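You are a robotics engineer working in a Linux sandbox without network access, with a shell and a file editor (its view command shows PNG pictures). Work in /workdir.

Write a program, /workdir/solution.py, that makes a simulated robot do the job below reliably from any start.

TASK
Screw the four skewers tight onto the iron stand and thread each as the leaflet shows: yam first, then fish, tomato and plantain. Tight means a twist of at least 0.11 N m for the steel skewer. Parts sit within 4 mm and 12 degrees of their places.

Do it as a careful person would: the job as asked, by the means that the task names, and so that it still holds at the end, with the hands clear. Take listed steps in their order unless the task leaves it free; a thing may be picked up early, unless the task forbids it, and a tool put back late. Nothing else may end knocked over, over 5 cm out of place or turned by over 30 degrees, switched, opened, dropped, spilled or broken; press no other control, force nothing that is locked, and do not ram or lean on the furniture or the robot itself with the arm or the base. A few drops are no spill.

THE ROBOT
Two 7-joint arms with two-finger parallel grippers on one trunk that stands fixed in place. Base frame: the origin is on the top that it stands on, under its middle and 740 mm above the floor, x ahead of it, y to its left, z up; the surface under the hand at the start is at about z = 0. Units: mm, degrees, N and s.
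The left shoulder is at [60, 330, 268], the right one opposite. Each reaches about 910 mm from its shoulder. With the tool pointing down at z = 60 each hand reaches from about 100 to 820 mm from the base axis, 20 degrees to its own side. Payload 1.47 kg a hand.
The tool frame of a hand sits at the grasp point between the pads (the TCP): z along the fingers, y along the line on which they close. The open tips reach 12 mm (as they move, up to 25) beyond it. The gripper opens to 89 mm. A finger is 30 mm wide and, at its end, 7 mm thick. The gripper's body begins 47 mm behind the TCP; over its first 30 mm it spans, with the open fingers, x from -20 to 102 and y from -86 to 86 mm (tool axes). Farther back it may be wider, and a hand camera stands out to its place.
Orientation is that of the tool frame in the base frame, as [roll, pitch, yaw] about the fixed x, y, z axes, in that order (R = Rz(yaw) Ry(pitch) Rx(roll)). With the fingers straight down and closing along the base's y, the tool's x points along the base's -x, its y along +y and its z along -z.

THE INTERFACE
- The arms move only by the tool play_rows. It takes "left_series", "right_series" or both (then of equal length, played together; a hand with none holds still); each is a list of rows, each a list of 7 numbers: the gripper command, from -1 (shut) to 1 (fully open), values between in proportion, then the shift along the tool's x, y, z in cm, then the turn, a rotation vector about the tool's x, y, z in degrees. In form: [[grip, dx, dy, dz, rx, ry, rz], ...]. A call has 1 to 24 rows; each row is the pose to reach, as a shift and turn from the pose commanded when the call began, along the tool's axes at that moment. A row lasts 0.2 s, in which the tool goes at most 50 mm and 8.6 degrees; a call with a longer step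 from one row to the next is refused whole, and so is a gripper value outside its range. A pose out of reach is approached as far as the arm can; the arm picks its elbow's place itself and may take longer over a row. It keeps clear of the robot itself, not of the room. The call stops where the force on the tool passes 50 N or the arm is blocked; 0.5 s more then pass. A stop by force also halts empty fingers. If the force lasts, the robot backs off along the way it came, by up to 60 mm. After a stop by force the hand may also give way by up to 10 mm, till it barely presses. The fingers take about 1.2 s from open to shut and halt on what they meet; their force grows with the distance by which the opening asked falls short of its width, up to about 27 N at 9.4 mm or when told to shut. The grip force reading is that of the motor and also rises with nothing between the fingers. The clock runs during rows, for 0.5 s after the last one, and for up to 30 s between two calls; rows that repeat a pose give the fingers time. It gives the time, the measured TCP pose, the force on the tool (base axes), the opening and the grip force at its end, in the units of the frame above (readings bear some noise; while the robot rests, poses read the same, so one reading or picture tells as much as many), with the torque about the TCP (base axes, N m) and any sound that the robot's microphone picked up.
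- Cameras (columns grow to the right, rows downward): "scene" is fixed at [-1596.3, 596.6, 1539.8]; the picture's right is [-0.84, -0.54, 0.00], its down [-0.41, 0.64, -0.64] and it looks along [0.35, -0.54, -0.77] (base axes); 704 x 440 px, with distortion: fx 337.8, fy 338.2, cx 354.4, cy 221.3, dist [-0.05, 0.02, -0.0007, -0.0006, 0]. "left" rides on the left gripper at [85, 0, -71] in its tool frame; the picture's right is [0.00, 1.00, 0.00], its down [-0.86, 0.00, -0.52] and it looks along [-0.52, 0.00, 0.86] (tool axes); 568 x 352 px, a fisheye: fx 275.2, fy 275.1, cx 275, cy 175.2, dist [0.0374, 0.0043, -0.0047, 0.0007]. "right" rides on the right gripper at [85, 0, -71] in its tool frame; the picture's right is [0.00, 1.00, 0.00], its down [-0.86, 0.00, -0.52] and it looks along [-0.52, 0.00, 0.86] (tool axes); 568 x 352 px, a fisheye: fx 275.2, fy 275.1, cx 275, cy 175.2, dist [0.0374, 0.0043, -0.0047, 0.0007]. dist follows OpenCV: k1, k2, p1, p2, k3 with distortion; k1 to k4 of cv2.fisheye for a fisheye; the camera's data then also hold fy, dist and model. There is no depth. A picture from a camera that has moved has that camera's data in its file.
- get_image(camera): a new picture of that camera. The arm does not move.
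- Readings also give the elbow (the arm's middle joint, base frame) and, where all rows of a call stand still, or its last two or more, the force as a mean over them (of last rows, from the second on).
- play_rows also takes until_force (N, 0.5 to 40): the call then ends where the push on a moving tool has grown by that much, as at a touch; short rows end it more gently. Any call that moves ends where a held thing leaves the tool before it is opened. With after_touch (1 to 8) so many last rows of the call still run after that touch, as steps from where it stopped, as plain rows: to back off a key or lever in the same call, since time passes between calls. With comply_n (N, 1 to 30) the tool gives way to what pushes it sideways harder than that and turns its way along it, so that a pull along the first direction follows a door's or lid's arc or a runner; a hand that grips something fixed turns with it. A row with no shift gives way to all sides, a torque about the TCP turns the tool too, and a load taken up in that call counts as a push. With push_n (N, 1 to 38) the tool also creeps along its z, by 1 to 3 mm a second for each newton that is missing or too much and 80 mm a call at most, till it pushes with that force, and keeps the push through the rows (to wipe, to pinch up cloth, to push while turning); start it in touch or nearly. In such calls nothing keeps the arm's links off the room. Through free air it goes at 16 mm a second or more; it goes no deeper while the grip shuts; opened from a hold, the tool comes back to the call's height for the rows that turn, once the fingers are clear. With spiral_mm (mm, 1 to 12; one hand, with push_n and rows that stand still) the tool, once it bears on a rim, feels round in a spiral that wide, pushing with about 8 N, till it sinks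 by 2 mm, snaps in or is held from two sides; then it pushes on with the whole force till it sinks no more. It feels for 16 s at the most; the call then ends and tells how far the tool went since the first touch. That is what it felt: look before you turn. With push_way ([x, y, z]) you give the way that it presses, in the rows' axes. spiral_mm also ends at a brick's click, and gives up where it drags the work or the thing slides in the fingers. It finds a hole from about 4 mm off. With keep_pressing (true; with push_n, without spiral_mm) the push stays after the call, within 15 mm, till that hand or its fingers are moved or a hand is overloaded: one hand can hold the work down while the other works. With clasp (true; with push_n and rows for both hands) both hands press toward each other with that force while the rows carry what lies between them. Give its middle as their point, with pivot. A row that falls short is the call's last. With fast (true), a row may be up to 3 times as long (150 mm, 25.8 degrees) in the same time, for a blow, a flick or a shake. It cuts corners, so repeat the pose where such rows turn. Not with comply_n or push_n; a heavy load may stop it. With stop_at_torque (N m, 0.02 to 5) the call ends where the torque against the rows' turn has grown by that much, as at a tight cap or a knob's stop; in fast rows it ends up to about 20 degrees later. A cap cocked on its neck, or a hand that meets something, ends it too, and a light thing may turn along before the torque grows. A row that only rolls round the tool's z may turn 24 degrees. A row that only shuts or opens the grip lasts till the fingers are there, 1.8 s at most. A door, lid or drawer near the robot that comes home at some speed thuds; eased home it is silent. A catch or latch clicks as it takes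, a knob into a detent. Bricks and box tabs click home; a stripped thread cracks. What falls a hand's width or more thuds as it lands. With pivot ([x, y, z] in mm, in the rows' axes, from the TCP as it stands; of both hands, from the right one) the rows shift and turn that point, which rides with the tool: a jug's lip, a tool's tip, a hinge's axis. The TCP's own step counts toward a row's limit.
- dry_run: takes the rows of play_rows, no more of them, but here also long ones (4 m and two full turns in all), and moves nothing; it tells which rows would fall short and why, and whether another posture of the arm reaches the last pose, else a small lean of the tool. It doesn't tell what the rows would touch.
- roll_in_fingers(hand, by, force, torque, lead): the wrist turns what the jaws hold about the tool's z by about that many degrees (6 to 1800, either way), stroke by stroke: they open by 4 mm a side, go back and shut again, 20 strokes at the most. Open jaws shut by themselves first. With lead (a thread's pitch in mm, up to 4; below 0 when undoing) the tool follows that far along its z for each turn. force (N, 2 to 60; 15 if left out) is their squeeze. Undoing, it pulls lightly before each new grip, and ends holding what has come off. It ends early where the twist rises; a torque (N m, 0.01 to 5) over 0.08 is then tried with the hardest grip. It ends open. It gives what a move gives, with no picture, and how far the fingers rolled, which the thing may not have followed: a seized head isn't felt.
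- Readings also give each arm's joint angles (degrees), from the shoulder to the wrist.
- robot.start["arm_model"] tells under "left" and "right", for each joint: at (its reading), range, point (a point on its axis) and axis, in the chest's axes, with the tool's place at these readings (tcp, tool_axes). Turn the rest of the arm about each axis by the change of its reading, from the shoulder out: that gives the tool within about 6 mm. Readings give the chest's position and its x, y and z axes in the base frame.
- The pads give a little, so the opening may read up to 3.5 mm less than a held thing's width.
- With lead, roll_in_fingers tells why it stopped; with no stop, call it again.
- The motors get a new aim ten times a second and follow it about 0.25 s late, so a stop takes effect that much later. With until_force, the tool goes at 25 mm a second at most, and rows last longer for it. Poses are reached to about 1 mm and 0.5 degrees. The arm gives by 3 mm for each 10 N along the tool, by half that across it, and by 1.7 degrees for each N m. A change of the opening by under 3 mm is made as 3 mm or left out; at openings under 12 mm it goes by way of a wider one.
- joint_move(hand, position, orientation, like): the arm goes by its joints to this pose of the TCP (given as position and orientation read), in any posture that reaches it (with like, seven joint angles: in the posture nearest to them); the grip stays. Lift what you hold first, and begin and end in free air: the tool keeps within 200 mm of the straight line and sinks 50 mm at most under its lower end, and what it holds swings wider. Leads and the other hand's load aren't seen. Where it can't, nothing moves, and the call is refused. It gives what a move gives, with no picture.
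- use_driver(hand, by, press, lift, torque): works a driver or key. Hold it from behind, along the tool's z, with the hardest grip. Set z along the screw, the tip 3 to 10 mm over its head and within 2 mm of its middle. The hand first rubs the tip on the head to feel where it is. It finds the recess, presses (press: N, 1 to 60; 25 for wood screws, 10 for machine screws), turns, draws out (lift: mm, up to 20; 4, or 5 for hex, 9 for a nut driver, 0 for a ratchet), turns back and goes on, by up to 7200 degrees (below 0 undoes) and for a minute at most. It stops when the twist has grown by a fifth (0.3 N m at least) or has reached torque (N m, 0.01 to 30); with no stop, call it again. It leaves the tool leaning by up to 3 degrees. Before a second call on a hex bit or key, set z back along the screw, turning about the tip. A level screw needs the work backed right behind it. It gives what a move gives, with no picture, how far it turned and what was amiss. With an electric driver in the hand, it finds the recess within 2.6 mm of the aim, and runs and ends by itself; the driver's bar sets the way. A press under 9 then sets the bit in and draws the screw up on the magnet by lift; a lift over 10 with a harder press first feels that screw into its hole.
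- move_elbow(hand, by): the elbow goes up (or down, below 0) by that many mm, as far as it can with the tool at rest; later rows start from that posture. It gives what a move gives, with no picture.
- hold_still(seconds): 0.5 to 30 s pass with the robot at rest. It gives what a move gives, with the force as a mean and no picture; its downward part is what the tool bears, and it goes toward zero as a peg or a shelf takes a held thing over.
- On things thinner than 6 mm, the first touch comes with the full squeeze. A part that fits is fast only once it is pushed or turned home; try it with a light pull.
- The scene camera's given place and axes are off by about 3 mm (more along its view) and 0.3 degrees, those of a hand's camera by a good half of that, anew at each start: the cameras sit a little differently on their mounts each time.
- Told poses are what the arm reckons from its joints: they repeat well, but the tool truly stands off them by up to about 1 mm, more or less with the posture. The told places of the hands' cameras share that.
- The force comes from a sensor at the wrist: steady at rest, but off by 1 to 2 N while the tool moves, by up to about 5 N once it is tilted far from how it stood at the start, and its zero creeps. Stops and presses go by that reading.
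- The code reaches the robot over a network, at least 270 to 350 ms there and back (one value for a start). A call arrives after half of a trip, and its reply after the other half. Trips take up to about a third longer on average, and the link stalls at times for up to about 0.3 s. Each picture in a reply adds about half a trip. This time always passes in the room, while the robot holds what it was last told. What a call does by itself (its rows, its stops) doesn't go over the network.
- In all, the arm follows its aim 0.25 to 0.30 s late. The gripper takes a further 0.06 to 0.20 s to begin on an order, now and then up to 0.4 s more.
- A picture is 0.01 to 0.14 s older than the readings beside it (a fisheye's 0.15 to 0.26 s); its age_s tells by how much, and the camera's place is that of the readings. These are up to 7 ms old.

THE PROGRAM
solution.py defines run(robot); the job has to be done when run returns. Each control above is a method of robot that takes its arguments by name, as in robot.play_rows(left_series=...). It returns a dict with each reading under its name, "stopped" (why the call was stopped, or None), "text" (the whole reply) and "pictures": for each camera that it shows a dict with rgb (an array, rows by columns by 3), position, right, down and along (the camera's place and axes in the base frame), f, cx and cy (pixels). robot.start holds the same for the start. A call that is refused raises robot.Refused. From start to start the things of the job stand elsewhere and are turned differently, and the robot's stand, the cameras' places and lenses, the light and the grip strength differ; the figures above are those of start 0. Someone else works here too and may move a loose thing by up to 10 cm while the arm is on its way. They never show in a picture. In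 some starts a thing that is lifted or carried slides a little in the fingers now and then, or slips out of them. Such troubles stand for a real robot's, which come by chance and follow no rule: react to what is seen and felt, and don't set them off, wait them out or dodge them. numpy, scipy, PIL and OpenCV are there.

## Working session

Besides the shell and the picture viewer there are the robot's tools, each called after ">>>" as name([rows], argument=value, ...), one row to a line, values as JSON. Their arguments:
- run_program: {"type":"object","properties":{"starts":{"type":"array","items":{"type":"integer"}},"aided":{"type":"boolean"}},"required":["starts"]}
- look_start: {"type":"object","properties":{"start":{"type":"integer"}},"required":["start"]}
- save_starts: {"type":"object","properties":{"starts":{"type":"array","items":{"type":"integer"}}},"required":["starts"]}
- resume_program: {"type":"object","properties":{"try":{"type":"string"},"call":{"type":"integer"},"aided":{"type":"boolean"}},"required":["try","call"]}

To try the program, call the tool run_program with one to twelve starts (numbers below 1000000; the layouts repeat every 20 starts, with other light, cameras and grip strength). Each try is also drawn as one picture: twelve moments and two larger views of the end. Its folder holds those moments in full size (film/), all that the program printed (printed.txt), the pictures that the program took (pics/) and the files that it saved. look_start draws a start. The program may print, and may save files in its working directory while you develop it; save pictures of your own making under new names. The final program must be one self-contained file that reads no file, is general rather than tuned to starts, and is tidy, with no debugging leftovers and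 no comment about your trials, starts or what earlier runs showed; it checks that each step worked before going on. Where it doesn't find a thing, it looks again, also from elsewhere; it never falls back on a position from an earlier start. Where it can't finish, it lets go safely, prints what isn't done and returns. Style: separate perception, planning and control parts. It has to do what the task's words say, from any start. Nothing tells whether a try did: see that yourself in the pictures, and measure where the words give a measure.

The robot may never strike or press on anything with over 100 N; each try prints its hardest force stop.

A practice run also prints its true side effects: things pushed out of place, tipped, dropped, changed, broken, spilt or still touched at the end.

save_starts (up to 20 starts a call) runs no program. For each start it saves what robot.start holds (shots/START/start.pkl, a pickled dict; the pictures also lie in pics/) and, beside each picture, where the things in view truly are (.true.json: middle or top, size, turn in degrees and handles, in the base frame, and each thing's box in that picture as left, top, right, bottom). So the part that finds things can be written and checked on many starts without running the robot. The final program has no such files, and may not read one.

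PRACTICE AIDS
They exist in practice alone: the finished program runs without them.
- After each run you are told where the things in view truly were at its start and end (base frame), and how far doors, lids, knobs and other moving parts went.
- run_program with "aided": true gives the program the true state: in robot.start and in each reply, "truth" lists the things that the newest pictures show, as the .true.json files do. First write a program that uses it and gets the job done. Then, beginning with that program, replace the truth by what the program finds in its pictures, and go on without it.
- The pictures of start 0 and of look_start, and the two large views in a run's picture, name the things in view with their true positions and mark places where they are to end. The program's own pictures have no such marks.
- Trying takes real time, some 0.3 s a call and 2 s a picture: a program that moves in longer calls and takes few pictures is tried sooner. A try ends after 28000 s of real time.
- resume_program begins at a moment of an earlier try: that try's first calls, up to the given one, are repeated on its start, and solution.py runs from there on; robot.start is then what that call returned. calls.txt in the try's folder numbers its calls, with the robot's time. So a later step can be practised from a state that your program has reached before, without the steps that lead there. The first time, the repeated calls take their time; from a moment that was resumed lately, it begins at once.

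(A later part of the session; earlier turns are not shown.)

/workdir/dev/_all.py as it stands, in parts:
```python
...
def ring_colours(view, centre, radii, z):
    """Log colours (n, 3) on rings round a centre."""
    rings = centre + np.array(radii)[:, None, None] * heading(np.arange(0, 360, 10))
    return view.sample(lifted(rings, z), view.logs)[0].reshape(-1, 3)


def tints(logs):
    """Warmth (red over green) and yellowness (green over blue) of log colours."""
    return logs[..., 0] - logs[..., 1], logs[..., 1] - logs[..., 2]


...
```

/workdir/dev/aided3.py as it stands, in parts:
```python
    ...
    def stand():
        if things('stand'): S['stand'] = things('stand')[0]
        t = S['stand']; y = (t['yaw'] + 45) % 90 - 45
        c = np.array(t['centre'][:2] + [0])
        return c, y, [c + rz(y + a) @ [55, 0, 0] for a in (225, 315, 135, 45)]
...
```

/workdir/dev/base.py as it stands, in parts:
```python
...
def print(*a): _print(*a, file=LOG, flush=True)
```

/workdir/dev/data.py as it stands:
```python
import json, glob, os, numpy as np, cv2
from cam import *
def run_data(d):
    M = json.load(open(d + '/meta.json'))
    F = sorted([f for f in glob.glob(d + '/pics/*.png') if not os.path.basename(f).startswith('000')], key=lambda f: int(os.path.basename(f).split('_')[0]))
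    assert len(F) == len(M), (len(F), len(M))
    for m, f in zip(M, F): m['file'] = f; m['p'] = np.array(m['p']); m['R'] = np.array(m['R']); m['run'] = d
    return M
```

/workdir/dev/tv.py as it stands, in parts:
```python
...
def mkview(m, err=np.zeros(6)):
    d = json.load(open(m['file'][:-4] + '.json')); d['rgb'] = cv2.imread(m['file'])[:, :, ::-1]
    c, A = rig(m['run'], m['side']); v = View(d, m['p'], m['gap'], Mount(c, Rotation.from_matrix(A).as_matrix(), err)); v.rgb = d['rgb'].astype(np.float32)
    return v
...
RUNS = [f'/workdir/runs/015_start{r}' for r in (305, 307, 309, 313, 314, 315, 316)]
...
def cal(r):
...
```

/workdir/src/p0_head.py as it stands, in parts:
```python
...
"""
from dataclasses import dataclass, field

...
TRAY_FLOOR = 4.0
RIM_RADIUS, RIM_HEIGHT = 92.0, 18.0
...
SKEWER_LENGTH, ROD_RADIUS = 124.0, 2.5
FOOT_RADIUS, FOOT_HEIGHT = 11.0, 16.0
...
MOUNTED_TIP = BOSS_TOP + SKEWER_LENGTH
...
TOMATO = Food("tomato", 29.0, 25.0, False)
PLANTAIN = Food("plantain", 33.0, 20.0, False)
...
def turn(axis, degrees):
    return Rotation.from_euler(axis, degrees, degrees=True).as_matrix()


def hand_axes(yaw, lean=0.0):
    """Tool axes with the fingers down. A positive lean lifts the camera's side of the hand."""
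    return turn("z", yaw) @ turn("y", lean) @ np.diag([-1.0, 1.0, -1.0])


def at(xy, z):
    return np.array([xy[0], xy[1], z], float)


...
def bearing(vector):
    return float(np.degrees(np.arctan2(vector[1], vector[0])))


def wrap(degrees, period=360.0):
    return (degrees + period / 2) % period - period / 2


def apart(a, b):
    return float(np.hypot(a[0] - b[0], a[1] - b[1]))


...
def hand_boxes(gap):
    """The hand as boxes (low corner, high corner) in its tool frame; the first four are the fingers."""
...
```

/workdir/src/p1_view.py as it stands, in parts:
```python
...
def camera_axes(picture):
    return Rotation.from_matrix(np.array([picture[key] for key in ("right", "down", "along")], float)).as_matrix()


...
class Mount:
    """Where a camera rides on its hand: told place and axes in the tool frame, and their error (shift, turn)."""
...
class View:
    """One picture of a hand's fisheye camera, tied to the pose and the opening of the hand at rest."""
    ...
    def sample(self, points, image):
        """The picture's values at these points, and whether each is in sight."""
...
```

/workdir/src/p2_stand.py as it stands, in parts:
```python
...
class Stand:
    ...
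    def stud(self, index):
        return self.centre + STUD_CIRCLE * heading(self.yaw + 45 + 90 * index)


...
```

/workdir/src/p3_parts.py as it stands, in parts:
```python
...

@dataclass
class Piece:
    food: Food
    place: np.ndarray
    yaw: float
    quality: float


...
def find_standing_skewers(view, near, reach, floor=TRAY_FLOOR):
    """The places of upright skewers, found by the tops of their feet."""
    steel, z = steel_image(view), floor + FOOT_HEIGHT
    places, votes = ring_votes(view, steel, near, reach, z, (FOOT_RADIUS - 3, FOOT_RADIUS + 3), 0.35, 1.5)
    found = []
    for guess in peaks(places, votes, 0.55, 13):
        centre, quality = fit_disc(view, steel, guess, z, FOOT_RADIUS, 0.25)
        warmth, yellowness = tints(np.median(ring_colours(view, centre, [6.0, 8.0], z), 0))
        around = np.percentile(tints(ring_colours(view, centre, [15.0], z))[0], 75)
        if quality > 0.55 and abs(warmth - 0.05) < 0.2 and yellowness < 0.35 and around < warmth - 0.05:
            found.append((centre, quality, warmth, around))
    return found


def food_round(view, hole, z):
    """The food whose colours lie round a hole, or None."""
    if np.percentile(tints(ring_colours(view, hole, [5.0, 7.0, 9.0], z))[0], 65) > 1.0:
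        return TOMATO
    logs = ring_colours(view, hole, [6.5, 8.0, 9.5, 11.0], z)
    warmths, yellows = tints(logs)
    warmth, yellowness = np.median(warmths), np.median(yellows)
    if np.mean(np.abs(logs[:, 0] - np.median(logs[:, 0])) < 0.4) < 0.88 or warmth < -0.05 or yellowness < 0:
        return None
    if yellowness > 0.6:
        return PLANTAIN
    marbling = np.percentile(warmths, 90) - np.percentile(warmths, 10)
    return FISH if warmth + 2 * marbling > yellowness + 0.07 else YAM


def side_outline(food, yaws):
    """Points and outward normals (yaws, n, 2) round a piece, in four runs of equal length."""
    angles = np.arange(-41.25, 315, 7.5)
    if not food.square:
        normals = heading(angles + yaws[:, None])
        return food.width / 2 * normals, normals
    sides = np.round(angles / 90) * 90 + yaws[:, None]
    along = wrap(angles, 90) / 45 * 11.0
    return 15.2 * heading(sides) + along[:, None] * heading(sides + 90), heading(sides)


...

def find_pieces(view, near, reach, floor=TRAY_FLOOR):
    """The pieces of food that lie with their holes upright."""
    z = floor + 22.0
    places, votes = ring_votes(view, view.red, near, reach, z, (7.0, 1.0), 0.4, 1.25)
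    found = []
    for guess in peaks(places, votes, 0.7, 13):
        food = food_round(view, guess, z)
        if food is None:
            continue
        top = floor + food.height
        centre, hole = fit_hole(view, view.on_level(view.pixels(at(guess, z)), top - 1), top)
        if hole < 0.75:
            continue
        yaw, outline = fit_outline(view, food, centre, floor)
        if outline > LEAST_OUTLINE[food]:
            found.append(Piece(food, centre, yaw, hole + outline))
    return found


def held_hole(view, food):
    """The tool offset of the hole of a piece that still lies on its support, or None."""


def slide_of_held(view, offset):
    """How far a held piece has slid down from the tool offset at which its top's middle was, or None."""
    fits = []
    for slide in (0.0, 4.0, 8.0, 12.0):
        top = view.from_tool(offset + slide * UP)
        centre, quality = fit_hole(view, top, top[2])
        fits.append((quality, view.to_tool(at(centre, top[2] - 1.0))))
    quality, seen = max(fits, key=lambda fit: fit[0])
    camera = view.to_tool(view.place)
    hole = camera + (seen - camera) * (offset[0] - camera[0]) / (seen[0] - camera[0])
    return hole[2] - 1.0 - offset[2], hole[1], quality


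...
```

```bash
cd /workdir; grep -H "MOVED" runs/01[45]_*/log.txt runs/01[45]_*/printed.txt 2>/dev/null | cut -c1-160 | head -20; grep -H "SLID" runs/01[45]_*/log.txt runs/01[45]_*/printed.txt 2>/dev/null | cut -c1-120 | head -20
```

```text
runs/014_start200/log.txt:MOVED yam [209.  86.   0.] {'name': 'yam chunk', 'centre': [233.0, 68.0, 15.0], 'size': [31.0, 31.0, 22.0], 'yaw': -91.0, 'tilt': 0, '
runs/014_start203/log.txt:MOVED plantain [322. 203.   0.] {'name': 'plantain chunk', 'centre': [346.0, 183.0, 14.0], 'size': [33.0, 33.0, 20.0], 'yaw': -92.0, '
runs/015_start314/log.txt:MOVED plantain [325. -24.   0.] [313.0, 150.0, 14.0]
runs/015_start314/log.txt:MOVED plantain [325. -24.   0.] [326.0, -149.0, 110.0]
runs/015_start314/log.txt:MOVED plantain [ 326. -149.    0.] [323.0, -177.0, 110.0]
runs/015_start314/log.txt:MOVED plantain [ 323. -177.    0.] [319.0, -205.0, 110.0]
runs/015_start315/log.txt:MOVED yam [258.  37.   0.] [284.0, -12.0, 15.0]
runs/015_start316/log.txt:MOVED yam [258.  37.   0.] [269.0, -11.0, 15.0]
runs/015_start307/log.txt:SLID tomato [-2.1  0.3  0.4] 1 4.9
runs/015_start309/log.txt:SLID yam [ 76.3  -0.3 101.5] 0 0.1
runs/015_start309/log.txt:SLID yam [ 77.9  -0.3 102.2] 0 0.1
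runs/015_start309/log.txt:SLID yam [77.9 -0.5 99.6] 0 0.0
runs/015_start309/log.txt:SLID yam [ 77.8   1.6 103.3] 0 0.1
runs/015_start309/log.txt:SLID yam [78.7 -0.8 92.9] 0 0.1
runs/015_start309/log.txt:SLID yam [77.1  1.  94.9] 0 0.2
runs/015_start309/log.txt:SLID yam [76.8  0.3 99.4] 0 0.1
runs/015_start309/log.txt:SLID plantain [79.   0.5 10.8] 0 0.0
runs/015_start309/log.txt:SLID plantain [78.7  1.  12.9] 0 0.1
runs/015_start309/log.txt:SLID plantain [79.8 -0.   9.9] 0 0.1
runs/015_start309/log.txt:SLID plantain [77.8  0.2 11. ] 0 0.0
runs/015_start309/log.txt:SLID plantain [77.7  1.  10.1] 0 0.1
runs/015_start309/log.txt:SLID plantain [81.1  1.2 10.6] 0 0.0
runs/015_start309/log.txt:SLID plantain [77.4  1.3 10.8] 0 0.0
runs/015_start314/log.txt:SLID plantain [ 47.   -0.2 107.1] 0 0.1
```

```bash
cd /workdir; grep -h "left the tool" runs/01[345]_*/log.txt runs/01[345]_*/printed.txt 2>/dev/null | cut -c1-260 | sort | uniq -c | sort -rn | head -5; cat > dev/t13.py <<'E'
from tv import *
def pink(v,c,z):
    logs = ring_colours(v, c, [6.5, 8.0, 9.5, 11.0], z); w,y = tints(logs)
    return np.median(w), np.median(y), np.percentile(w,90)-np.percentile(w,10)
for r in RUNS:
    out={}
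    for m in run_data(r):
        if m['tag'] not in('survey','resurvey'): continue
        v=mkview(m,cal(r)[m['side']][0])
        for t in m['truth']:
            n=t['name'].split()[0]
            if n in('yam','fish') and t['centre'][2]<22 and (n=='yam')==(m['side']=='left') and v.sample(np.array([[*t['centre'][:2],26.]]),v.red)[1][0]:
                out.setdefault(n,[]).append(pink(v,np.array(t['centre'][:2])+cal(r)[m['side']][3],26))
    print(r[-3:],{k:(np.median(a,0).round(2).tolist(), round(float(np.median([w+2*mm-y for w,y,mm in a])),2)) for k,a in out.items()})
E
cd dev; python3 t13.py
```

```text
      7 STOPPED stopped in row 4 (left hand): the held thing left the tool; the commanded pose is now the measured one
      3 STOPPED stopped in row 1 (right hand): the held thing left the tool; the commanded pose is now the measured one
      1 STOPPED stopped in row 8 (left hand): the held thing left the tool; the commanded pose is now the measured one
      1 STOPPED stopped in row 6 (left hand): the held thing left the tool; the commanded pose is now the measured one
      1 STOPPED stopped in row 3 (left hand): the held thing left the tool; the commanded pose is now the measured one
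305 {'yam': ([0.09000000357627869, 0.28999999165534973, 0.019999999552965164], -0.16), 'fish': ([0.1599999964237213, 0.17000000178813934, 0.07000000029802322], 0.13)}
307 {'yam': ([0.12999999523162842, 0.3400000035762787, 0.029999999329447746], -0.14), 'fish': ([0.17000000178813934, 0.15000000596046448, 0.07000000029802322], 0.17)}
309 {'yam': ([0.15000000596046448, 0.3400000035762787, 0.029999999329447746], -0.14), 'fish': ([0.2199999988079071, 0.17000000178813934, 0.10000000149011612], 0.26)}
313 {'yam': ([0.05999999865889549, 0.25999999046325684, 0.019999999552965164], -0.16), 'fish': ([0.17000000178813934, 0.1599999964237213, 0.07000000029802322], 0.14)}
314 {'yam': ([0.11999999731779099, 0.3100000023841858, 0.019999999552965164], -0.14), 'fish': ([0.27000001072883606, 0.20000000298023224, 0.07999999821186066], 0.24)}
315 {'yam': ([0.12999999523162842, 0.30000001192092896, 0.019999999552965164], -0.12), 'fish': ([0.18000000715255737, 0.14000000059604645, 0.07999999821186066], 0.2)}
316 {'yam': ([0.05999999865889549, 0.27000001072883606, 0.019999999552965164], -0.16), 'fish': ([0.17000000178813934, 0.18000000715255737, 0.10000000149011612], 0.14)}
```

```bash
cd /workdir; grep -B2 -A2 "left the tool" runs/01[345]_*/log.txt runs/01[345]_*/printed.txt 2>/dev/null | cut -c1-190 | head -90
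```

```text
runs/014_start200/log.txt-MOVED yam [209.  86.   0.] {'name': 'yam chunk', 'centre': [233.0, 68.0, 15.0], 'size': [31.0, 31.0, 22.0], 'yaw': -91.0, 'tilt': 0, 'foot_top_z': [4.0, 26.0]}
runs/014_start200/log.txt-STOPPED stopped in row 5 (left hand): the force on the tool changed by as much as was asked; the commanded pose now lies on the row's line, as far along as the tool
runs/014_start200/log.txt:STOPPED stopped in row 3 (left hand): the held thing left the tool; the commanded pose is now the measured one
runs/014_start200/log.txt-CARRY yam 6 lost [([0.0, -0.0, 35.0], 1, 5.6), ([1.0, -1.0, 108.0], 0, 0.0)]
runs/014_start200/log.txt-    [([209.0, 202.0, 15.0], -90.0, 0), ([209.0, 144.0, 15.0], -90.0, 0), ([234.0, 67.0, 15.0], -91.0, 0), ([209.0, 28.0, 15.0], -90.0, 0)] 292.0
--
runs/014_start201/log.txt-STOPPED stopped in row 4 (left hand): the force on the tool passed its limit at 50 N (the readings are from after the stop); the commanded pose is now the measured 
runs/014_start201/log.txt-CARRY plantain 3.5 ok [([-0.0, -0.0, 17.0], 0, 3.8), ([-0.0, 0.0, 17.0], 0, 3.8), ([-0.0, 0.0, 17.0], 0, 4.0), ([-0.0, 0.0, 16.0], 0, 3.8), ([-0.0, 0.0, 21.0], 5, 5
runs/014_start201/log.txt:STOPPED stopped in row 8 (left hand): the held thing left the tool; the commanded pose is now the measured one
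runs/014_start201/log.txt-   EXTRA ['stops so far: 1, the hardest at 50 N']
runs/014_start201/log.txt-   EXTRA ['stops so far: 1, the hardest at 50 N']
--
runs/014_start202/log.txt-CARRY yam 3.5 ok [([-0.0, -0.0, 16.0], 0, 7.1), ([0.0, 1.0, 15.0], 0, 7.1), ([0.0, 0.0, 16.0], 0, 7.4), ([-0.0, 1.0, 15.0], 0, 7.0), ([1.0, -0.0, 16.0], 0, 6.9)]
runs/014_start202/log.txt-CARRY yam 6 ok [([-0.0, 1.0, 16.0], 0, 13.1), ([0.0, -0.0, 16.0], 0, 12.7), ([0.0, 1.0, 16.0], 0, 13.0), ([0.0, 1.0, 17.0], 0, 12.5), ([1.0, 0.0, 16.0], 0, 12.3)]
runs/014_start202/log.txt:STOPPED stopped in row 4 (left hand): the held thing left the tool; the commanded pose is now the measured one
runs/014_start202/log.txt-CARRY plantain 2.5 lost [([0.0, 1.0, 17.0], 0, 3.6), ([1.0, 0.0, 17.0], 0, 3.9), ([1.0, 0.0, 17.0], 0, 3.0), ([1.0, 1.0, 17.0], 0, 3.5), ([5.0, -26.0, 36.0], 0, 0.1
runs/014_start202/log.txt-    [([347.0, 149.0, 14.0], -85.0, 0), ([322.0, 95.0, 14.0], -90.0, 0), ([340.0, 35.0, 14.0], 171.0, 0)] 343.7
runs/014_start202/log.txt:STOPPED stopped in row 4 (left hand): the held thing left the tool; the commanded pose is now the measured one
runs/014_start202/log.txt-CARRY plantain 3.5 lost [([-1.0, 0.0, 17.0], 0, 5.3), ([-0.0, 0.0, 16.0], 0, 5.4), ([-0.0, 1.0, 17.0], 0, 4.8), ([-0.0, 0.0, 17.0], 0, 5.3), ([7.0, -25.0, 36.0], 0,
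runs/014_start202/log.txt-    [([347.0, 149.0, 14.0], -85.0, 0), ([347.0, 88.0, 14.0], -87.0, 0), ([367.0, 21.0, 14.0], 170.0, 0)] 358.5
--
runs/014_start204/log.txt-CARRY yam 3.5 ok [([-0.0, -0.0, 17.0], 0, 8.1), ([0.0, 0.0, 17.0], 0, 8.0), ([1.0, -0.0, 17.0], 0, 8.4), ([1.0, 0.0, 17.0], 0, 7.9), ([0.0, -0.0, 17.0], 0, 7.7)]
runs/014_start204/log.txt-CARRY yam 6 ok [([1.0, 0.0, 17.0], 0, 15.5), ([1.0, 0.0, 16.0], 0, 15.5), ([1.0, 0.0, 17.0], 0, 15.1), ([0.0, -1.0, 17.0], 0, 15.2), ([1.0, 0.0, 17.0], 0, 15.2)]
runs/014_start204/log.txt:STOPPED stopped in row 4 (left hand): the held thing left the tool; the commanded pose is now the measured one
runs/014_start204/log.txt-CARRY plantain 2.5 ok [([-0.0, 1.0, 18.0], 0, 3.8), ([0.0, -0.0, 17.0], 0, 3.8), ([0.0, -0.0, 18.0], 0, 3.8), ([1.0, 0.0, 18.0], 0, 3.4), ([6.0, -12.0, 36.0], 0, 0.
runs/014_start204/log.txt-CARRY plantain 3.5 ok [([1.0, 0.0, 17.0], 0, 6.2), ([1.0, -0.0, 17.0], 0, 6.3), ([1.0, 0.0, 16.0], 0, 7.0), ([1.0, -0.0, 17.0], 0, 6.0), ([2.0, -0.0, 17.0], 0, 6.0)
--
runs/014_start204/log.txt-CARRY fish 3.5 ok [([1.0, 0.0, 16.0], 0, 8.3), ([1.0, 0.0, 17.0], 0, 8.0), ([2.0, 1.0, 16.0], 0, 8.3), ([2.0, 0.0, 17.0], 0, 9.1), ([2.0, 0.0, 16.0], 0, 7.7)]
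runs/014_start204/log.txt-CARRY fish 6 ok [([1.0, 1.0, 16.0], 0, 15.5), ([1.0, 1.0, 17.0], 0, 15.4), ([2.0, 0.0, 17.0], 0, 15.7), ([2.0, 0.0, 17.0], 0, 15.8), ([1.0, 1.0, 17.0], 0, 15.5)]
runs/014_start204/log.txt:STOPPED stopped in row 1 (right hand): the held thing left the tool; the commanded pose is now the measured one
runs/014_start204/log.txt-CARRY tomato 2.5 ok [([0.0, 0.0, 14.0], 0, 0.1), ([1.0, 1.0, 14.0], 0, 0.6), ([1.0, 0.0, 14.0], 0, 0.3), ([1.0, 0.0, 14.0], 0, 0.0), ([1.0, 0.0, 14.0], 0, 0.1)]
runs/014_start204/log.txt-CARRY tomato 3.5 ok [([1.0, 0.0, 15.0], 0, 4.7), ([1.0, 0.0, 15.0], 0, 5.0), ([1.0, -0.0, 15.0], 0, 4.6), ([1.0, 0.0, 15.0], 1, 4.4), ([0.0, 0.0, 15.0], 0, 5.3)]
--
runs/014_start205/log.txt-STOPPED stopped in row 4 (left hand): the force on the tool passed its limit at 50 N (the readings are from after the stop); the commanded pose is now the measured 
runs/014_start205/log.txt-CARRY plantain 2.5 ok [([1.0, -0.0, 17.0], 0, 3.4), ([1.0, -0.0, 18.0], 0, 3.3), ([1.0, -0.0, 17.0], 0, 3.8), ([0.0, -0.0, 17.0], 0, 3.8), ([0.0, -0.0, 28.0], 1, 3.
runs/014_start205/log.txt:STOPPED stopped in row 6 (left hand): the held thing left the tool; the commanded pose is now the measured one
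runs/014_start205/log.txt-   EXTRA ['stops so far: 1, the hardest at 50 N']
runs/014_start205/log.txt-   EXTRA ['stops so far: 1, the hardest at 50 N']
--
runs/014_start206/log.txt-CARRY yam 3.5 ok [([1.0, 0.0, 16.0], 0, 9.1), ([0.0, -0.0, 15.0], 0, 8.6), ([0.0, -0.0, 15.0], 0, 8.1), ([0.0, -0.0, 16.0], 0, 8.6), ([0.0, 0.0, 16.0], 0, 8.8)]
runs/014_start206/log.txt-CARRY yam 6 ok [([0.0, -0.0, 16.0], 0, 14.8), ([-0.0, 0.0, 16.0], 0, 15.8), ([-0.0, 0.0, 15.0], 0, 15.4), ([-1.0, -0.0, 15.0], 0, 15.5), ([-0.0, -0.0, 15.0], 0, 14.
runs/014_start206/log.txt:STOPPED stopped in row 4 (left hand): the held thing left the tool; the commanded pose is now the measured one
runs/014_start206/log.txt-CARRY plantain 2.5 ok [([0.0, -1.0, 17.0], 0, 3.0), ([-1.0, 0.0, 17.0], 0, 3.6), ([-0.0, -0.0, 17.0], 0, 3.6), ([0.0, -1.0, 17.0], 0, 3.6), ([6.0, -11.0, 36.0], 0, 
runs/014_start206/log.txt-STOPPED stopped in row 4 (left hand): the force on the tool passed its limit at 50 N (the readings are from after the stop); the commanded pose is now the measured 
--
runs/014_start206/log.txt-   EXTRA ['stops so far: 1, the hardest at 50 N']
runs/014_start206/log.txt-   EXTRA ['stops so far: 1, the hardest at 50 N']
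runs/014_start206/log.txt:STOPPED stopped in row 1 (right hand): the held thing left the tool; the commanded pose is now the measured one
runs/014_start206/log.txt-   EXTRA ['stops so far: 1, the hardest at 50 N']
runs/014_start206/log.txt-   EXTRA ['stops so far: 1, the hardest at 50 N']
--
runs/014_start207/log.txt-CARRY yam 3.5 ok [([1.0, -0.0, 16.0], 0, 6.7), ([0.0, 0.0, 16.0], 0, 7.0), ([0.0, -0.0, 16.0], 0, 6.0), ([1.0, -0.0, 16.0], 0, 6.3), ([0.0, -0.0, 16.0], 0, 6.7)]
runs/014_start207/log.txt-CARRY yam 6 ok [([-0.0, -0.0, 17.0], 0, 11.0), ([-0.0, 0.0, 17.0], 0, 10.9), ([0.0, -0.0, 17.0], 0, 10.7), ([-0.0, 0.0, 17.0], 0, 11.0), ([-0.0, -0.0, 17.0], 0, 10.
runs/014_start207/log.txt:STOPPED stopped in row 4 (left hand): the held thing left the tool; the commanded pose is now the measured one
runs/014_start207/log.txt-CARRY plantain 2.5 lost [([-0.0, 1.0, 17.0], 0, 3.2), ([-1.0, -0.0, 17.0], 0, 2.8), ([-0.0, 0.0, 17.0], 0, 3.4), ([-1.0, 0.0, 17.0], 0, 3.2), ([6.0, -19.0, 36.0], 0
runs/014_start207/log.txt-    [([292.0, 146.0, 14.0], -87.0, 0), ([273.0, 94.0, 14.0], -90.0, 0), ([273.0, 36.0, 14.0], -90.0, 0)] 342.9
runs/014_start207/log.txt:STOPPED stopped in row 4 (left hand): the held thing left the tool; the commanded pose is now the measured one
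runs/014_start207/log.txt-CARRY plantain 3.5 lost [([-0.0, 1.0, 17.0], 0, 5.1), ([-0.0, -0.0, 18.0], 0, 4.9), ([-0.0, -0.0, 17.0], 0, 5.0), ([-1.0, -0.0, 18.0], 0, 5.4), ([18.0, -20.0, 35.0]
runs/014_start207/log.txt-    [([292.0, 146.0, 14.0], -87.0, 0), ([289.0, 83.0, 14.0], -86.0, 0), ([273.0, 36.0, 14.0], -90.0, 0)] 358.1
--
runs/014_start208/log.txt-   EXTRA ['stops so far: 1, the hardest at 51 N']
runs/014_start208/log.txt-   EXTRA ['stops so far: 1, the hardest at 51 N']
runs/014_start208/log.txt:STOPPED stopped in row 4 (left hand): the held thing left the tool; the commanded pose is now the measured one
runs/014_start208/log.txt-CARRY plantain 2.5 lost [([-0.0, 0.0, 17.0], 0, 3.9), ([0.0, -0.0, 18.0], 0, 4.0), ([0.0, 0.0, 17.0], 0, 4.1), ([1.0, -1.0, 18.0], 0, 3.9), ([5.0, -20.0, 37.0], 0, 
runs/014_start208/log.txt-    [([328.0, 152.0, 14.0], -95.0, 0), ([341.0, 90.0, 14.0], -96.0, 0), ([317.0, 37.0, 14.0], -94.0, 0)] 373.5
--
runs/014_start210/log.txt-   EXTRA ['stops so far: 1, the hardest at 50 N']
runs/014_start210/log.txt-   EXTRA ['stops so far: 1, the hardest at 50 N']
runs/014_start210/log.txt:STOPPED stopped in row 1 (right hand): the held thing left the tool; the commanded pose is now the measured one
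runs/014_start210/log.txt-   EXTRA ['stops so far: 1, the hardest at 50 N']
runs/014_start210/log.txt-CARRY tomato 2.5 lost [([-0.0, 0.0, 14.0], 0, 1.0), ([3.0, -7.0, 179.0], 0, 0.1)]
```

```bash
cd /workdir; python3 - <<'E'
import re
s=open('src/p3_parts.py').read()
s=s.replace('''            found.append((centre, quality, warmth, around))
''','''            found.append(Skewer(centre, quality))
''')
s=s.replace('''        if quality > 0.55 and abs(warmth - 0.05) < 0.2 and yellowness''','''        if quality > 0.55 and -0.09 < warmth < 0.25 and yellowness''')
s=s.replace('''@dataclass
class Piece:
    food: Food
    place: np.ndarray
    yaw: float
    quality: float
''','''@dataclass(eq=False)
class Skewer:
    place: np.ndarray
    quality: float
    floor: float = TRAY_FLOOR


@dataclass(eq=False)
class Piece:
    food: Food
    place: np.ndarray
    yaw: float
    quality: float
    pinkness: float
    floor: float = TRAY_FLOOR
''')
s=s.replace('''    """The places of upright skewers, found by the tops of their feet."""''','''    """The upright skewers, found by the tops of their feet."""''')
s=s.replace("Skewer(centre, quality))","Skewer(centre, quality, floor))")
a=s.index('def food_round'); b=s.index('def side_outline')
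s=s[:a]+'''def food_round(view, hole, z, pale):
    """The food whose colours lie round a hole (or None), and how pink it is. Pale flesh is taken as told."""
    if np.percentile(tints(ring_colours(view, hole, [5.0, 7.0, 9.0], z))[0], 65) > 1.0:
        return TOMATO, 0.0
    logs = ring_colours(view, hole, [6.5, 8.0, 9.5, 11.0], z)
    warmths, yellows = tints(logs)
    warmth, yellowness = np.median(warmths), np.median(yellows)
    if np.mean(np.abs(logs[:, 0] - np.median(logs[:, 0])) < 0.4) < 0.88 or warmth < -0.05 or yellowness < 0:
        return None, 0.0
    marbling = np.percentile(warmths, 90) - np.percentile(warmths, 10)
    return PLANTAIN if yellowness > 0.6 else pale, float(warmth + 2 * marbling - yellowness)


'''+s[b:]
s=s.replace("def find_pieces(view, near, reach, floor=TRAY_FLOOR):","def find_pieces(view, near, reach, pale, floor=TRAY_FLOOR):")
s=s.replace("        food = food_round(view, guess, z)\n","        food, pinkness = food_round(view, guess, z, pale)\n")
s=s.replace("Piece(food, centre, yaw, hole + outline)","Piece(food, centre, yaw, hole + outline, pinkness, floor)")
a=s.index('def held_hole'); b=s.index('def slide_of_held')
s=s[:a]+s[b:]
s=s.replace('''    """How far a held piece has slid down from the tool offset at which its top's middle was, or None."""''','''    """How far a held piece has slid down from the tool offset of its top's middle, and how well its hole shows."""''')
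s=s.replace("return hole[2] - 1.0 - offset[2], hole[1], quality","return hole[2] - 1.0 - offset[2], quality")
open('src/p3_parts.py','w').write(s)
E
cat > src/p4_plan.py <<'E'
# ======================================================================================
# Planning
# ======================================================================================

SHOULDERS = {"left": np.array([60.0, 330.0]), "right": np.array([60.0, -330.0])}
USUAL_YAW = {"left": 90.0, "right": -90.0}
OTHER_SIDE = {"left": "right", "right": "left"}

TRAVEL_HEIGHT = 192.0
WRIST_BEHIND_TCP = 247.0
PAD_MIDDLE = np.array([0.0, 0.0, 16.0])
PAD_CORNER = np.array([-15.0, 0.0, 25.0])

# The skewers go on from the far side, so that the leaning hand always has a free way to the next foot.
MOUNTING_ORDER = (2, 3, 1, 0)
FOOT_LEAN, FOOT_OPENING, FOOT_GRIP_HEIGHT, FOOT_STROKE = 45.0, 36.0, 18.5, 20.0

NUDGES = np.array([(0, 0), (1, 0), (-1, 0), (0, 1), (0, -1), (1, 1), (-1, -1), (1, -1), (-1, 1),
                   (2, 0), (-2, 0), (0, 2), (0, -2)], float)


@dataclass
class Pose:
    position: np.ndarray
    yaw: float
    lean: float = 0.0

    @property
    def axes(self):
        return hand_axes(self.yaw, self.lean)

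    def point(self, offset):
        return self.position + self.axes @ offset

    def shifted(self, vector):
        return Pose(self.position + vector, self.yaw, self.lean)

    def at_height(self, z):
        return Pose(at(self.position, z), self.yaw, self.lean)

    def towards(self, goal, share):
        return Pose(self.position + share * (goal.position - self.position),
                    self.yaw + share * (goal.yaw - self.yaw), self.lean + share * (goal.lean - self.lean))


@dataclass
class Grip:
    thing: object
    pose: Pose
    opening: float
    merit: float


def pose_putting(offset, point, yaw, lean=0.0):
    """The pose that puts a point of the tool frame on a place."""
    return Pose(point - hand_axes(yaw, lean) @ offset, yaw, lean)


def middle_yaw(side, place):
    """The yaw at which the wrist stands in the middle of its range over a place."""
    return bearing(place[:2] - SHOULDERS[side]) + 2 * USUAL_YAW[side]


def wrist_yaws(side, place, yaws):
    """Those of the yaws that the wrist can take over a place, counted as its range runs."""
    middle = middle_yaw(side, place)
    return [middle + off for off in wrap(np.asarray(yaws, float) - middle) if abs(off) <= 160]


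def wrist_radius(side, pose):
    return apart(pose.point(np.array([0.0, 0.0, -WRIST_BEHIND_TCP])), SHOULDERS[side])


@lru_cache(maxsize=None)
def hand_skin(gap):
    """Points on the outside of the hand, in its tool frame."""
    points = []
    for low, high in hand_boxes(gap):
        lines = [np.linspace(a, b, int((b - a) / 5) + 2) for a, b in zip(low, high)]
        grid = np.stack(np.meshgrid(*lines), -1).reshape(-1, 3)
        points.append(grid[((grid == low) | (grid == high)).any(1)])
    return np.concatenate(points)


def clearance(pose, gap, posts):
    """The least distance between the hand and posts, each an upright cylinder (x, y, radius, top)."""
    skin = pose.position + hand_skin(gap) @ pose.axes.T
    least = 50.0
    for x, y, radius, top in posts:
        low = skin[skin[:, 2] < top + least]
        if len(low):
            aside, above = np.hypot(low[:, 0] - x, low[:, 1] - y) - radius, low[:, 2] - top
            least = min(least, np.hypot(np.maximum(aside, 0), np.maximum(above, 0)).min())
    return least


def posts_of(thing):
    if isinstance(thing, Skewer):
        return [(*thing.place, FOOT_RADIUS, thing.floor + FOOT_HEIGHT),
                (*thing.place, ROD_RADIUS, thing.floor + SKEWER_LENGTH)]
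    return [(*thing.place, thing.food.width / 2 + 2 * thing.food.square, thing.floor + thing.food.height)]


def posts_of_stand(stand, stack_tops):
    posts = [(*stand.centre, RIM_RADIUS, RIM_HEIGHT)]
    for index, top in enumerate(stack_tops):
        if top is not None:
            posts += [(*stand.stud(index), ROD_RADIUS, MOUNTED_TIP), (*stand.stud(index), 18.0, top)]
    return posts


def piece_grip_pose(piece, yaw, lean):
    """The pads round a piece, with their lowest corner 3 mm over its floor."""
    slope = np.radians(abs(lean))
    return pose_putting(PAD_MIDDLE, at(piece.place, piece.floor + 2 + 9 * np.cos(slope) + 15 * np.sin(slope)), yaw, lean)


def piece_grips(side, piece, posts):
    """The ways to take a piece. The hand leans only for one that lies too near its shoulder for an upright hand."""
    yaws = piece.yaw + np.arange(0, 360, 90) if piece.food.square else np.arange(0, 360, 15)
    distance = apart(piece.place, SHOULDERS[side])
    grips = []
    for lean in (0.0,) if distance > 215 else (0.0, -12.0, -18.0, -24.0, -30.0):
        for yaw in wrist_yaws(side, piece.place, yaws):
            pose = piece_grip_pose(piece, yaw, lean)
            if wrist_radius(side, pose) < (228 if lean else 183):
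                continue
            for slack in (14.0, 9.0):
                room = clearance(pose, piece.food.width + slack, posts)
                if room > 0.5:
                    merit = (min(room, 5) + slack / 2 - abs(lean) / 2 + min(distance, 215) / 20 + distance / 500
                             - abs(yaw - USUAL_YAW[side] * (2 if lean else 1)) / 90)
                    grips.append(Grip(piece, pose, piece.food.width + slack, merit))
                    break
    return grips


def hover_pose(side, grip):
    """From where the camera has a close view of a piece before the hand goes down to it."""
    outward = grip.thing.place - SHOULDERS[side]
    if grip.pose.lean:
        return Pose(at(SHOULDERS[side] + outward * max(1, 225 / np.linalg.norm(outward)), 95.0), USUAL_YAW[side])
    return grip.pose.at_height(95.0)


def threading_yaw(side, stand, index, grip_yaw):
    """The yaw that sets a piece square to the stand, and as nearly as may be the way round that it lay."""
    yaws = wrist_yaws(side, stand.stud(index), stand.yaw + np.arange(0, 360, 90))
    return min(yaws, key=lambda yaw: (abs(wrap(yaw - grip_yaw, 180)) > 45, abs(yaw - 0.8 * USUAL_YAW[side])))


def foot_grip_pose(stud, yaw, z=FOOT_GRIP_HEIGHT):
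    """The leaning hand passes the rod and reaches the skewer's foot with the corners of its pads."""
    return pose_putting(PAD_CORNER, at(stud, z), yaw, FOOT_LEAN)


def foot_grip_yaw(side, stud, posts):
    """The yaw at which a tightening stroke begins, so that it has room all the way."""
    def merit(yaw):
        room = min(clearance(foot_grip_pose(stud, yaw - turned), FOOT_OPENING, posts) for turned in (0, FOOT_STROKE))
        return min(room, 12.0) - abs(yaw - USUAL_YAW[side]) / 20

    return max(USUAL_YAW[side] + np.arange(-40.0, 41.0, 5.0), key=merit)


def clear_height(start, end, posts, margin):
    """The top of the highest post within a margin of the way between two places."""
    way = np.linspace(start[:2], end[:2], 60)
    return max([top for x, y, radius, top in posts if np.hypot(*(way - (x, y)).T).min() < radius + margin], default=0.0)


E
cat > src/p5_hand.py <<'E'
# ======================================================================================
# Control
# ======================================================================================

FULL_OPENING = 89.0
ROWS_A_CALL = 24
EASY_POSTURE = [13, -21, 0, 123, 0, 78, -167]


class Setback(Exception):
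    """A step went wrong in a way that another try may mend."""


class Hand:
    """One arm with its gripper and camera. It keeps the commanded pose, to which all rows refer."""

    def __init__(self, robot, side):
        self.robot, self.side = robot, side
        self.read(robot.start)
        self.opening = min(self.gap, FULL_OPENING)
        self.aim = Pose(self.position, 0.0)
        self.adopt_measured()
        picture = robot.start["pictures"][side]
        self.mount = Mount(self.axes.T @ (picture["position"] - self.position), camera_axes(picture) @ self.axes)

    def read(self, reply):
        def reading(name):
            return np.array(reply[f"{self.side}_{name}"], float)

        self.position, self.axes = reading("position"), turn("xyz", reading("orientation"))
        self.force, self.moment, self.joints = reading("force"), reading("moment"), reading("joint angles")
        self.gap, self.squeeze = float(reading("finger_gap")), float(reading("finger_force"))

    def adopt_measured(self):
        upright = self.axes @ hand_axes(0.0)
        yaw = self.aim.yaw + wrap(bearing(upright[:2, 1]) - 90 - self.aim.yaw)
        self.aim = Pose(self.position, yaw, bearing([upright[2, 2], -upright[2, 0]]))
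        self.aim_axes = self.axes

    def point(self, offset):
        """Where the readings put a point of the tool frame."""
        return self.position + self.axes @ offset

    def holds(self):
        return self.squeeze > 1.0 and self.gap > self.opening + 0.6 and self.gap > 2.5

    def rows(self, poses):
        grip = 2 * self.opening / FULL_OPENING - 1
        rows = [[grip, *self.aim_axes.T @ (pose.position - self.aim.position) / 10,
                 *Rotation.from_matrix(self.aim_axes.T @ pose.axes).as_rotvec(degrees=True)] for pose in poses]
        return {f"{self.side}_series": np.round(rows, 4).tolist()}

    def play(self, poses, touch=None):
        """Play one call of rows. Tells whether they ran to their end or were stopped by the touch asked for."""
        reply = self.robot.play_rows(**self.rows(poses), **({"until_force": touch} if touch else {}))
        self.read(reply)
        stop, last = reply["stopped"], poses[-1]
        if stop and "as much as was asked" in stop:
            line = last.position - self.aim.position
            share = (self.position - self.aim.position) @ line / max(line @ line, 1e-6)
            self.aim = self.aim.towards(last, float(np.clip(share, 0, 1)))
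            self.aim_axes = self.aim.axes
            return False
        self.aim, self.aim_axes = last, last.axes
        twist = np.degrees(Rotation.from_matrix(self.aim_axes.T @ self.axes).magnitude())
        if stop or "out of reach" in reply["text"] or np.linalg.norm(self.position - last.position) > 6 or twist > 4:
            self.adopt_measured()
            raise Setback(f"the {self.side} hand {stop or 'fell short of its pose'}")
        return True

    def move(self, goal, pace=35.0, turn_pace=8.0, touch=None):
        """Go straight to a pose. With touch (N), stop at a push that large. Tells whether the hand got there."""
        start = self.aim
        count = int(max(np.linalg.norm(goal.position - start.position) / pace,
                        np.hypot(goal.yaw - start.yaw, goal.lean - start.lean) / turn_pace)) + 1
        poses = [start.towards(goal, (row + 1) / count) for row in range(count)]
        return all(self.play(poses[row:row + ROWS_A_CALL], touch) for row in range(0, count, ROWS_A_CALL))

    def shift(self, vector, **manner):
        return self.move(self.aim.shifted(vector), **manner)

    def to_height(self, z, **manner):
        return self.move(self.aim.at_height(z), **manner)

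    def rise(self, z=TRAVEL_HEIGHT):
        if self.aim.position[2] < z - 1:
            self.to_height(z)

    def travel(self, goal, opening=None, height=TRAVEL_HEIGHT):
        """Up, across above the skewers' tips, and down."""
        self.rise(height)
        self.opening = opening or self.opening
        self.move(goal.at_height(max(height, goal.position[2])))
        if goal.position[2] < height:
            self.move(goal)

    def roll(self, degrees, shift):
        """Turn the upright hand round its own axis; the yaw grows by these degrees."""
        self.move(Pose(self.aim.position + shift, self.aim.yaw + degrees), turn_pace=23.0)

    def rest(self):
        self.play([self.aim] * 2)

    def set_opening(self, opening):
        self.opening = opening
        self.play([self.aim])

    def trim(self, offset, place, tolerance=0.5):
        """Bring a point of the tool frame over a place, as closely as the joints allow."""
        for _ in range(3):
            self.rest()
            error = place[:2] - self.point(offset)[:2]
            if np.linalg.norm(error) < tolerance:
                return
            self.shift(at(0.8 * error, 0.0))

    def reaches(self, *poses):
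        return "fall short" not in self.robot.dry_run(**self.rows(poses))["text"]

    def look(self):
        self.rest()
        picture = self.robot.get_image(camera=self.side)["pictures"][self.side]
        return View(picture, self.position, self.gap, self.mount)

    def look_from(self, pose, **way):
        self.travel(pose, **way)
        return self.look()

    def untangle(self):
        """Bring an arm that stands with its elbow swung over into the usual posture."""
        if abs(self.joints[2]) > 90:
            goal = Pose(at((420.0, 0.75 * SHOULDERS[self.side][1]), 320.0), 0.0)
            self.read(self.robot.joint_move(hand=self.side, position=goal.position.tolist(),
                                            orientation=[180.0, 0.0, 180.0], like=EASY_POSTURE))
            self.aim, self.aim_axes = goal, goal.axes

    def twist_about(self, place):
        """The torque on the tool about the upright axis through a place."""
        return self.moment[2] + np.cross(self.position - at(place, 0.0), self.force)[2] / 1000


E
sed -i 's/^from dataclasses import dataclass, field/from dataclasses import dataclass, field\nfrom functools import lru_cache/' src/p0_head.py
cd dev; cat > t14.py <<'E'
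from tv import *
import time
for sy in (-13,-6,0,6,13,30,-30,44):
    S=Stand(np.array([300.,-180]),sy); tops=[None]*4; o=[]
    for i in MOUNTING_ORDER:
        posts=posts_of_stand(S,tops)[1:]; t=time.time()
        y=foot_grip_yaw('left',S.stud(i),posts); dt=time.time()-t
        o.append((y,[round(clearance(foot_grip_pose(S.stud(i),y-k),36,posts),1) for k in (0,20)], round(clearance(foot_grip_pose(S.stud(i),min(90,95+sy)),36,posts),1)))
        tops[i]=32
    print(sy,o,round(dt,2))
print('own rod',clearance(foot_grip_pose(np.zeros(2),90),36,[(0,0,2.5,140)]))
E
python3 t14.py | sed 's/np.float64//g'
```

```text
-13 [((90.0), [50.0, 50.0], 50.0), ((75.0), [(12.3), (25.9)], (6.3)), ((90.0), [(37.4), (39.4)], (40.1)), ((75.0), [(12.3), (25.9)], (6.3))] 0.03
-6 [((90.0), [50.0, 50.0], 50.0), ((80.0), [(14.5), (25.6)], (6.3)), ((90.0), [(39.8), (37.1)], (40.1)), ((80.0), [(14.5), (25.6)], (6.3))] 0.03
0 [((90.0), [50.0, 50.0], 50.0), ((85.0), [(15.6), (25.3)], (10.2)), ((90.0), [(42.1), (34.7)], (42.1)), ((85.0), [(15.6), (25.3)], (10.2))] 0.03
6 [((90.0), [50.0, 50.0], 50.0), ((90.0), [(16.7), (25.1)], (16.7)), ((90.0), [(39.8), (31.8)], (39.8)), ((90.0), [(16.7), (25.1)], (16.7))] 0.03
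13 [((90.0), [50.0, 50.0], 50.0), ((90.0), [(25.0), (24.3)], (25.0)), ((90.0), [(37.4), (28.8)], (37.4)), ((90.0), [(25.0), (24.3)], (25.0))] 0.03
30 [((90.0), [50.0, 50.0], 50.0), ((90.0), [(24.6), (26.4)], (24.6)), ((90.0), [(30.0), (24.5)], (30.0)), ((90.0), [(24.6), (24.5)], (24.6))] 0.03
-30 [((90.0), [50.0, 50.0], 50.0), ((55.0), [(15.6), (25.3)], (6.3)), ((90.0), [(30.0), (38.4)], (40.1)), ((55.0), [(15.6), (25.3)], (6.3))] 0.03
44 [((90.0), [50.0, 50.0], 50.0), ((90.0), [(25.1), (31.8)], (25.1)), ((90.0), [(25.4), (24.0)], (25.4)), ((90.0), [(25.1), (25.1)], (25.1))] 0.03
own rod 1.3744021966231652
```

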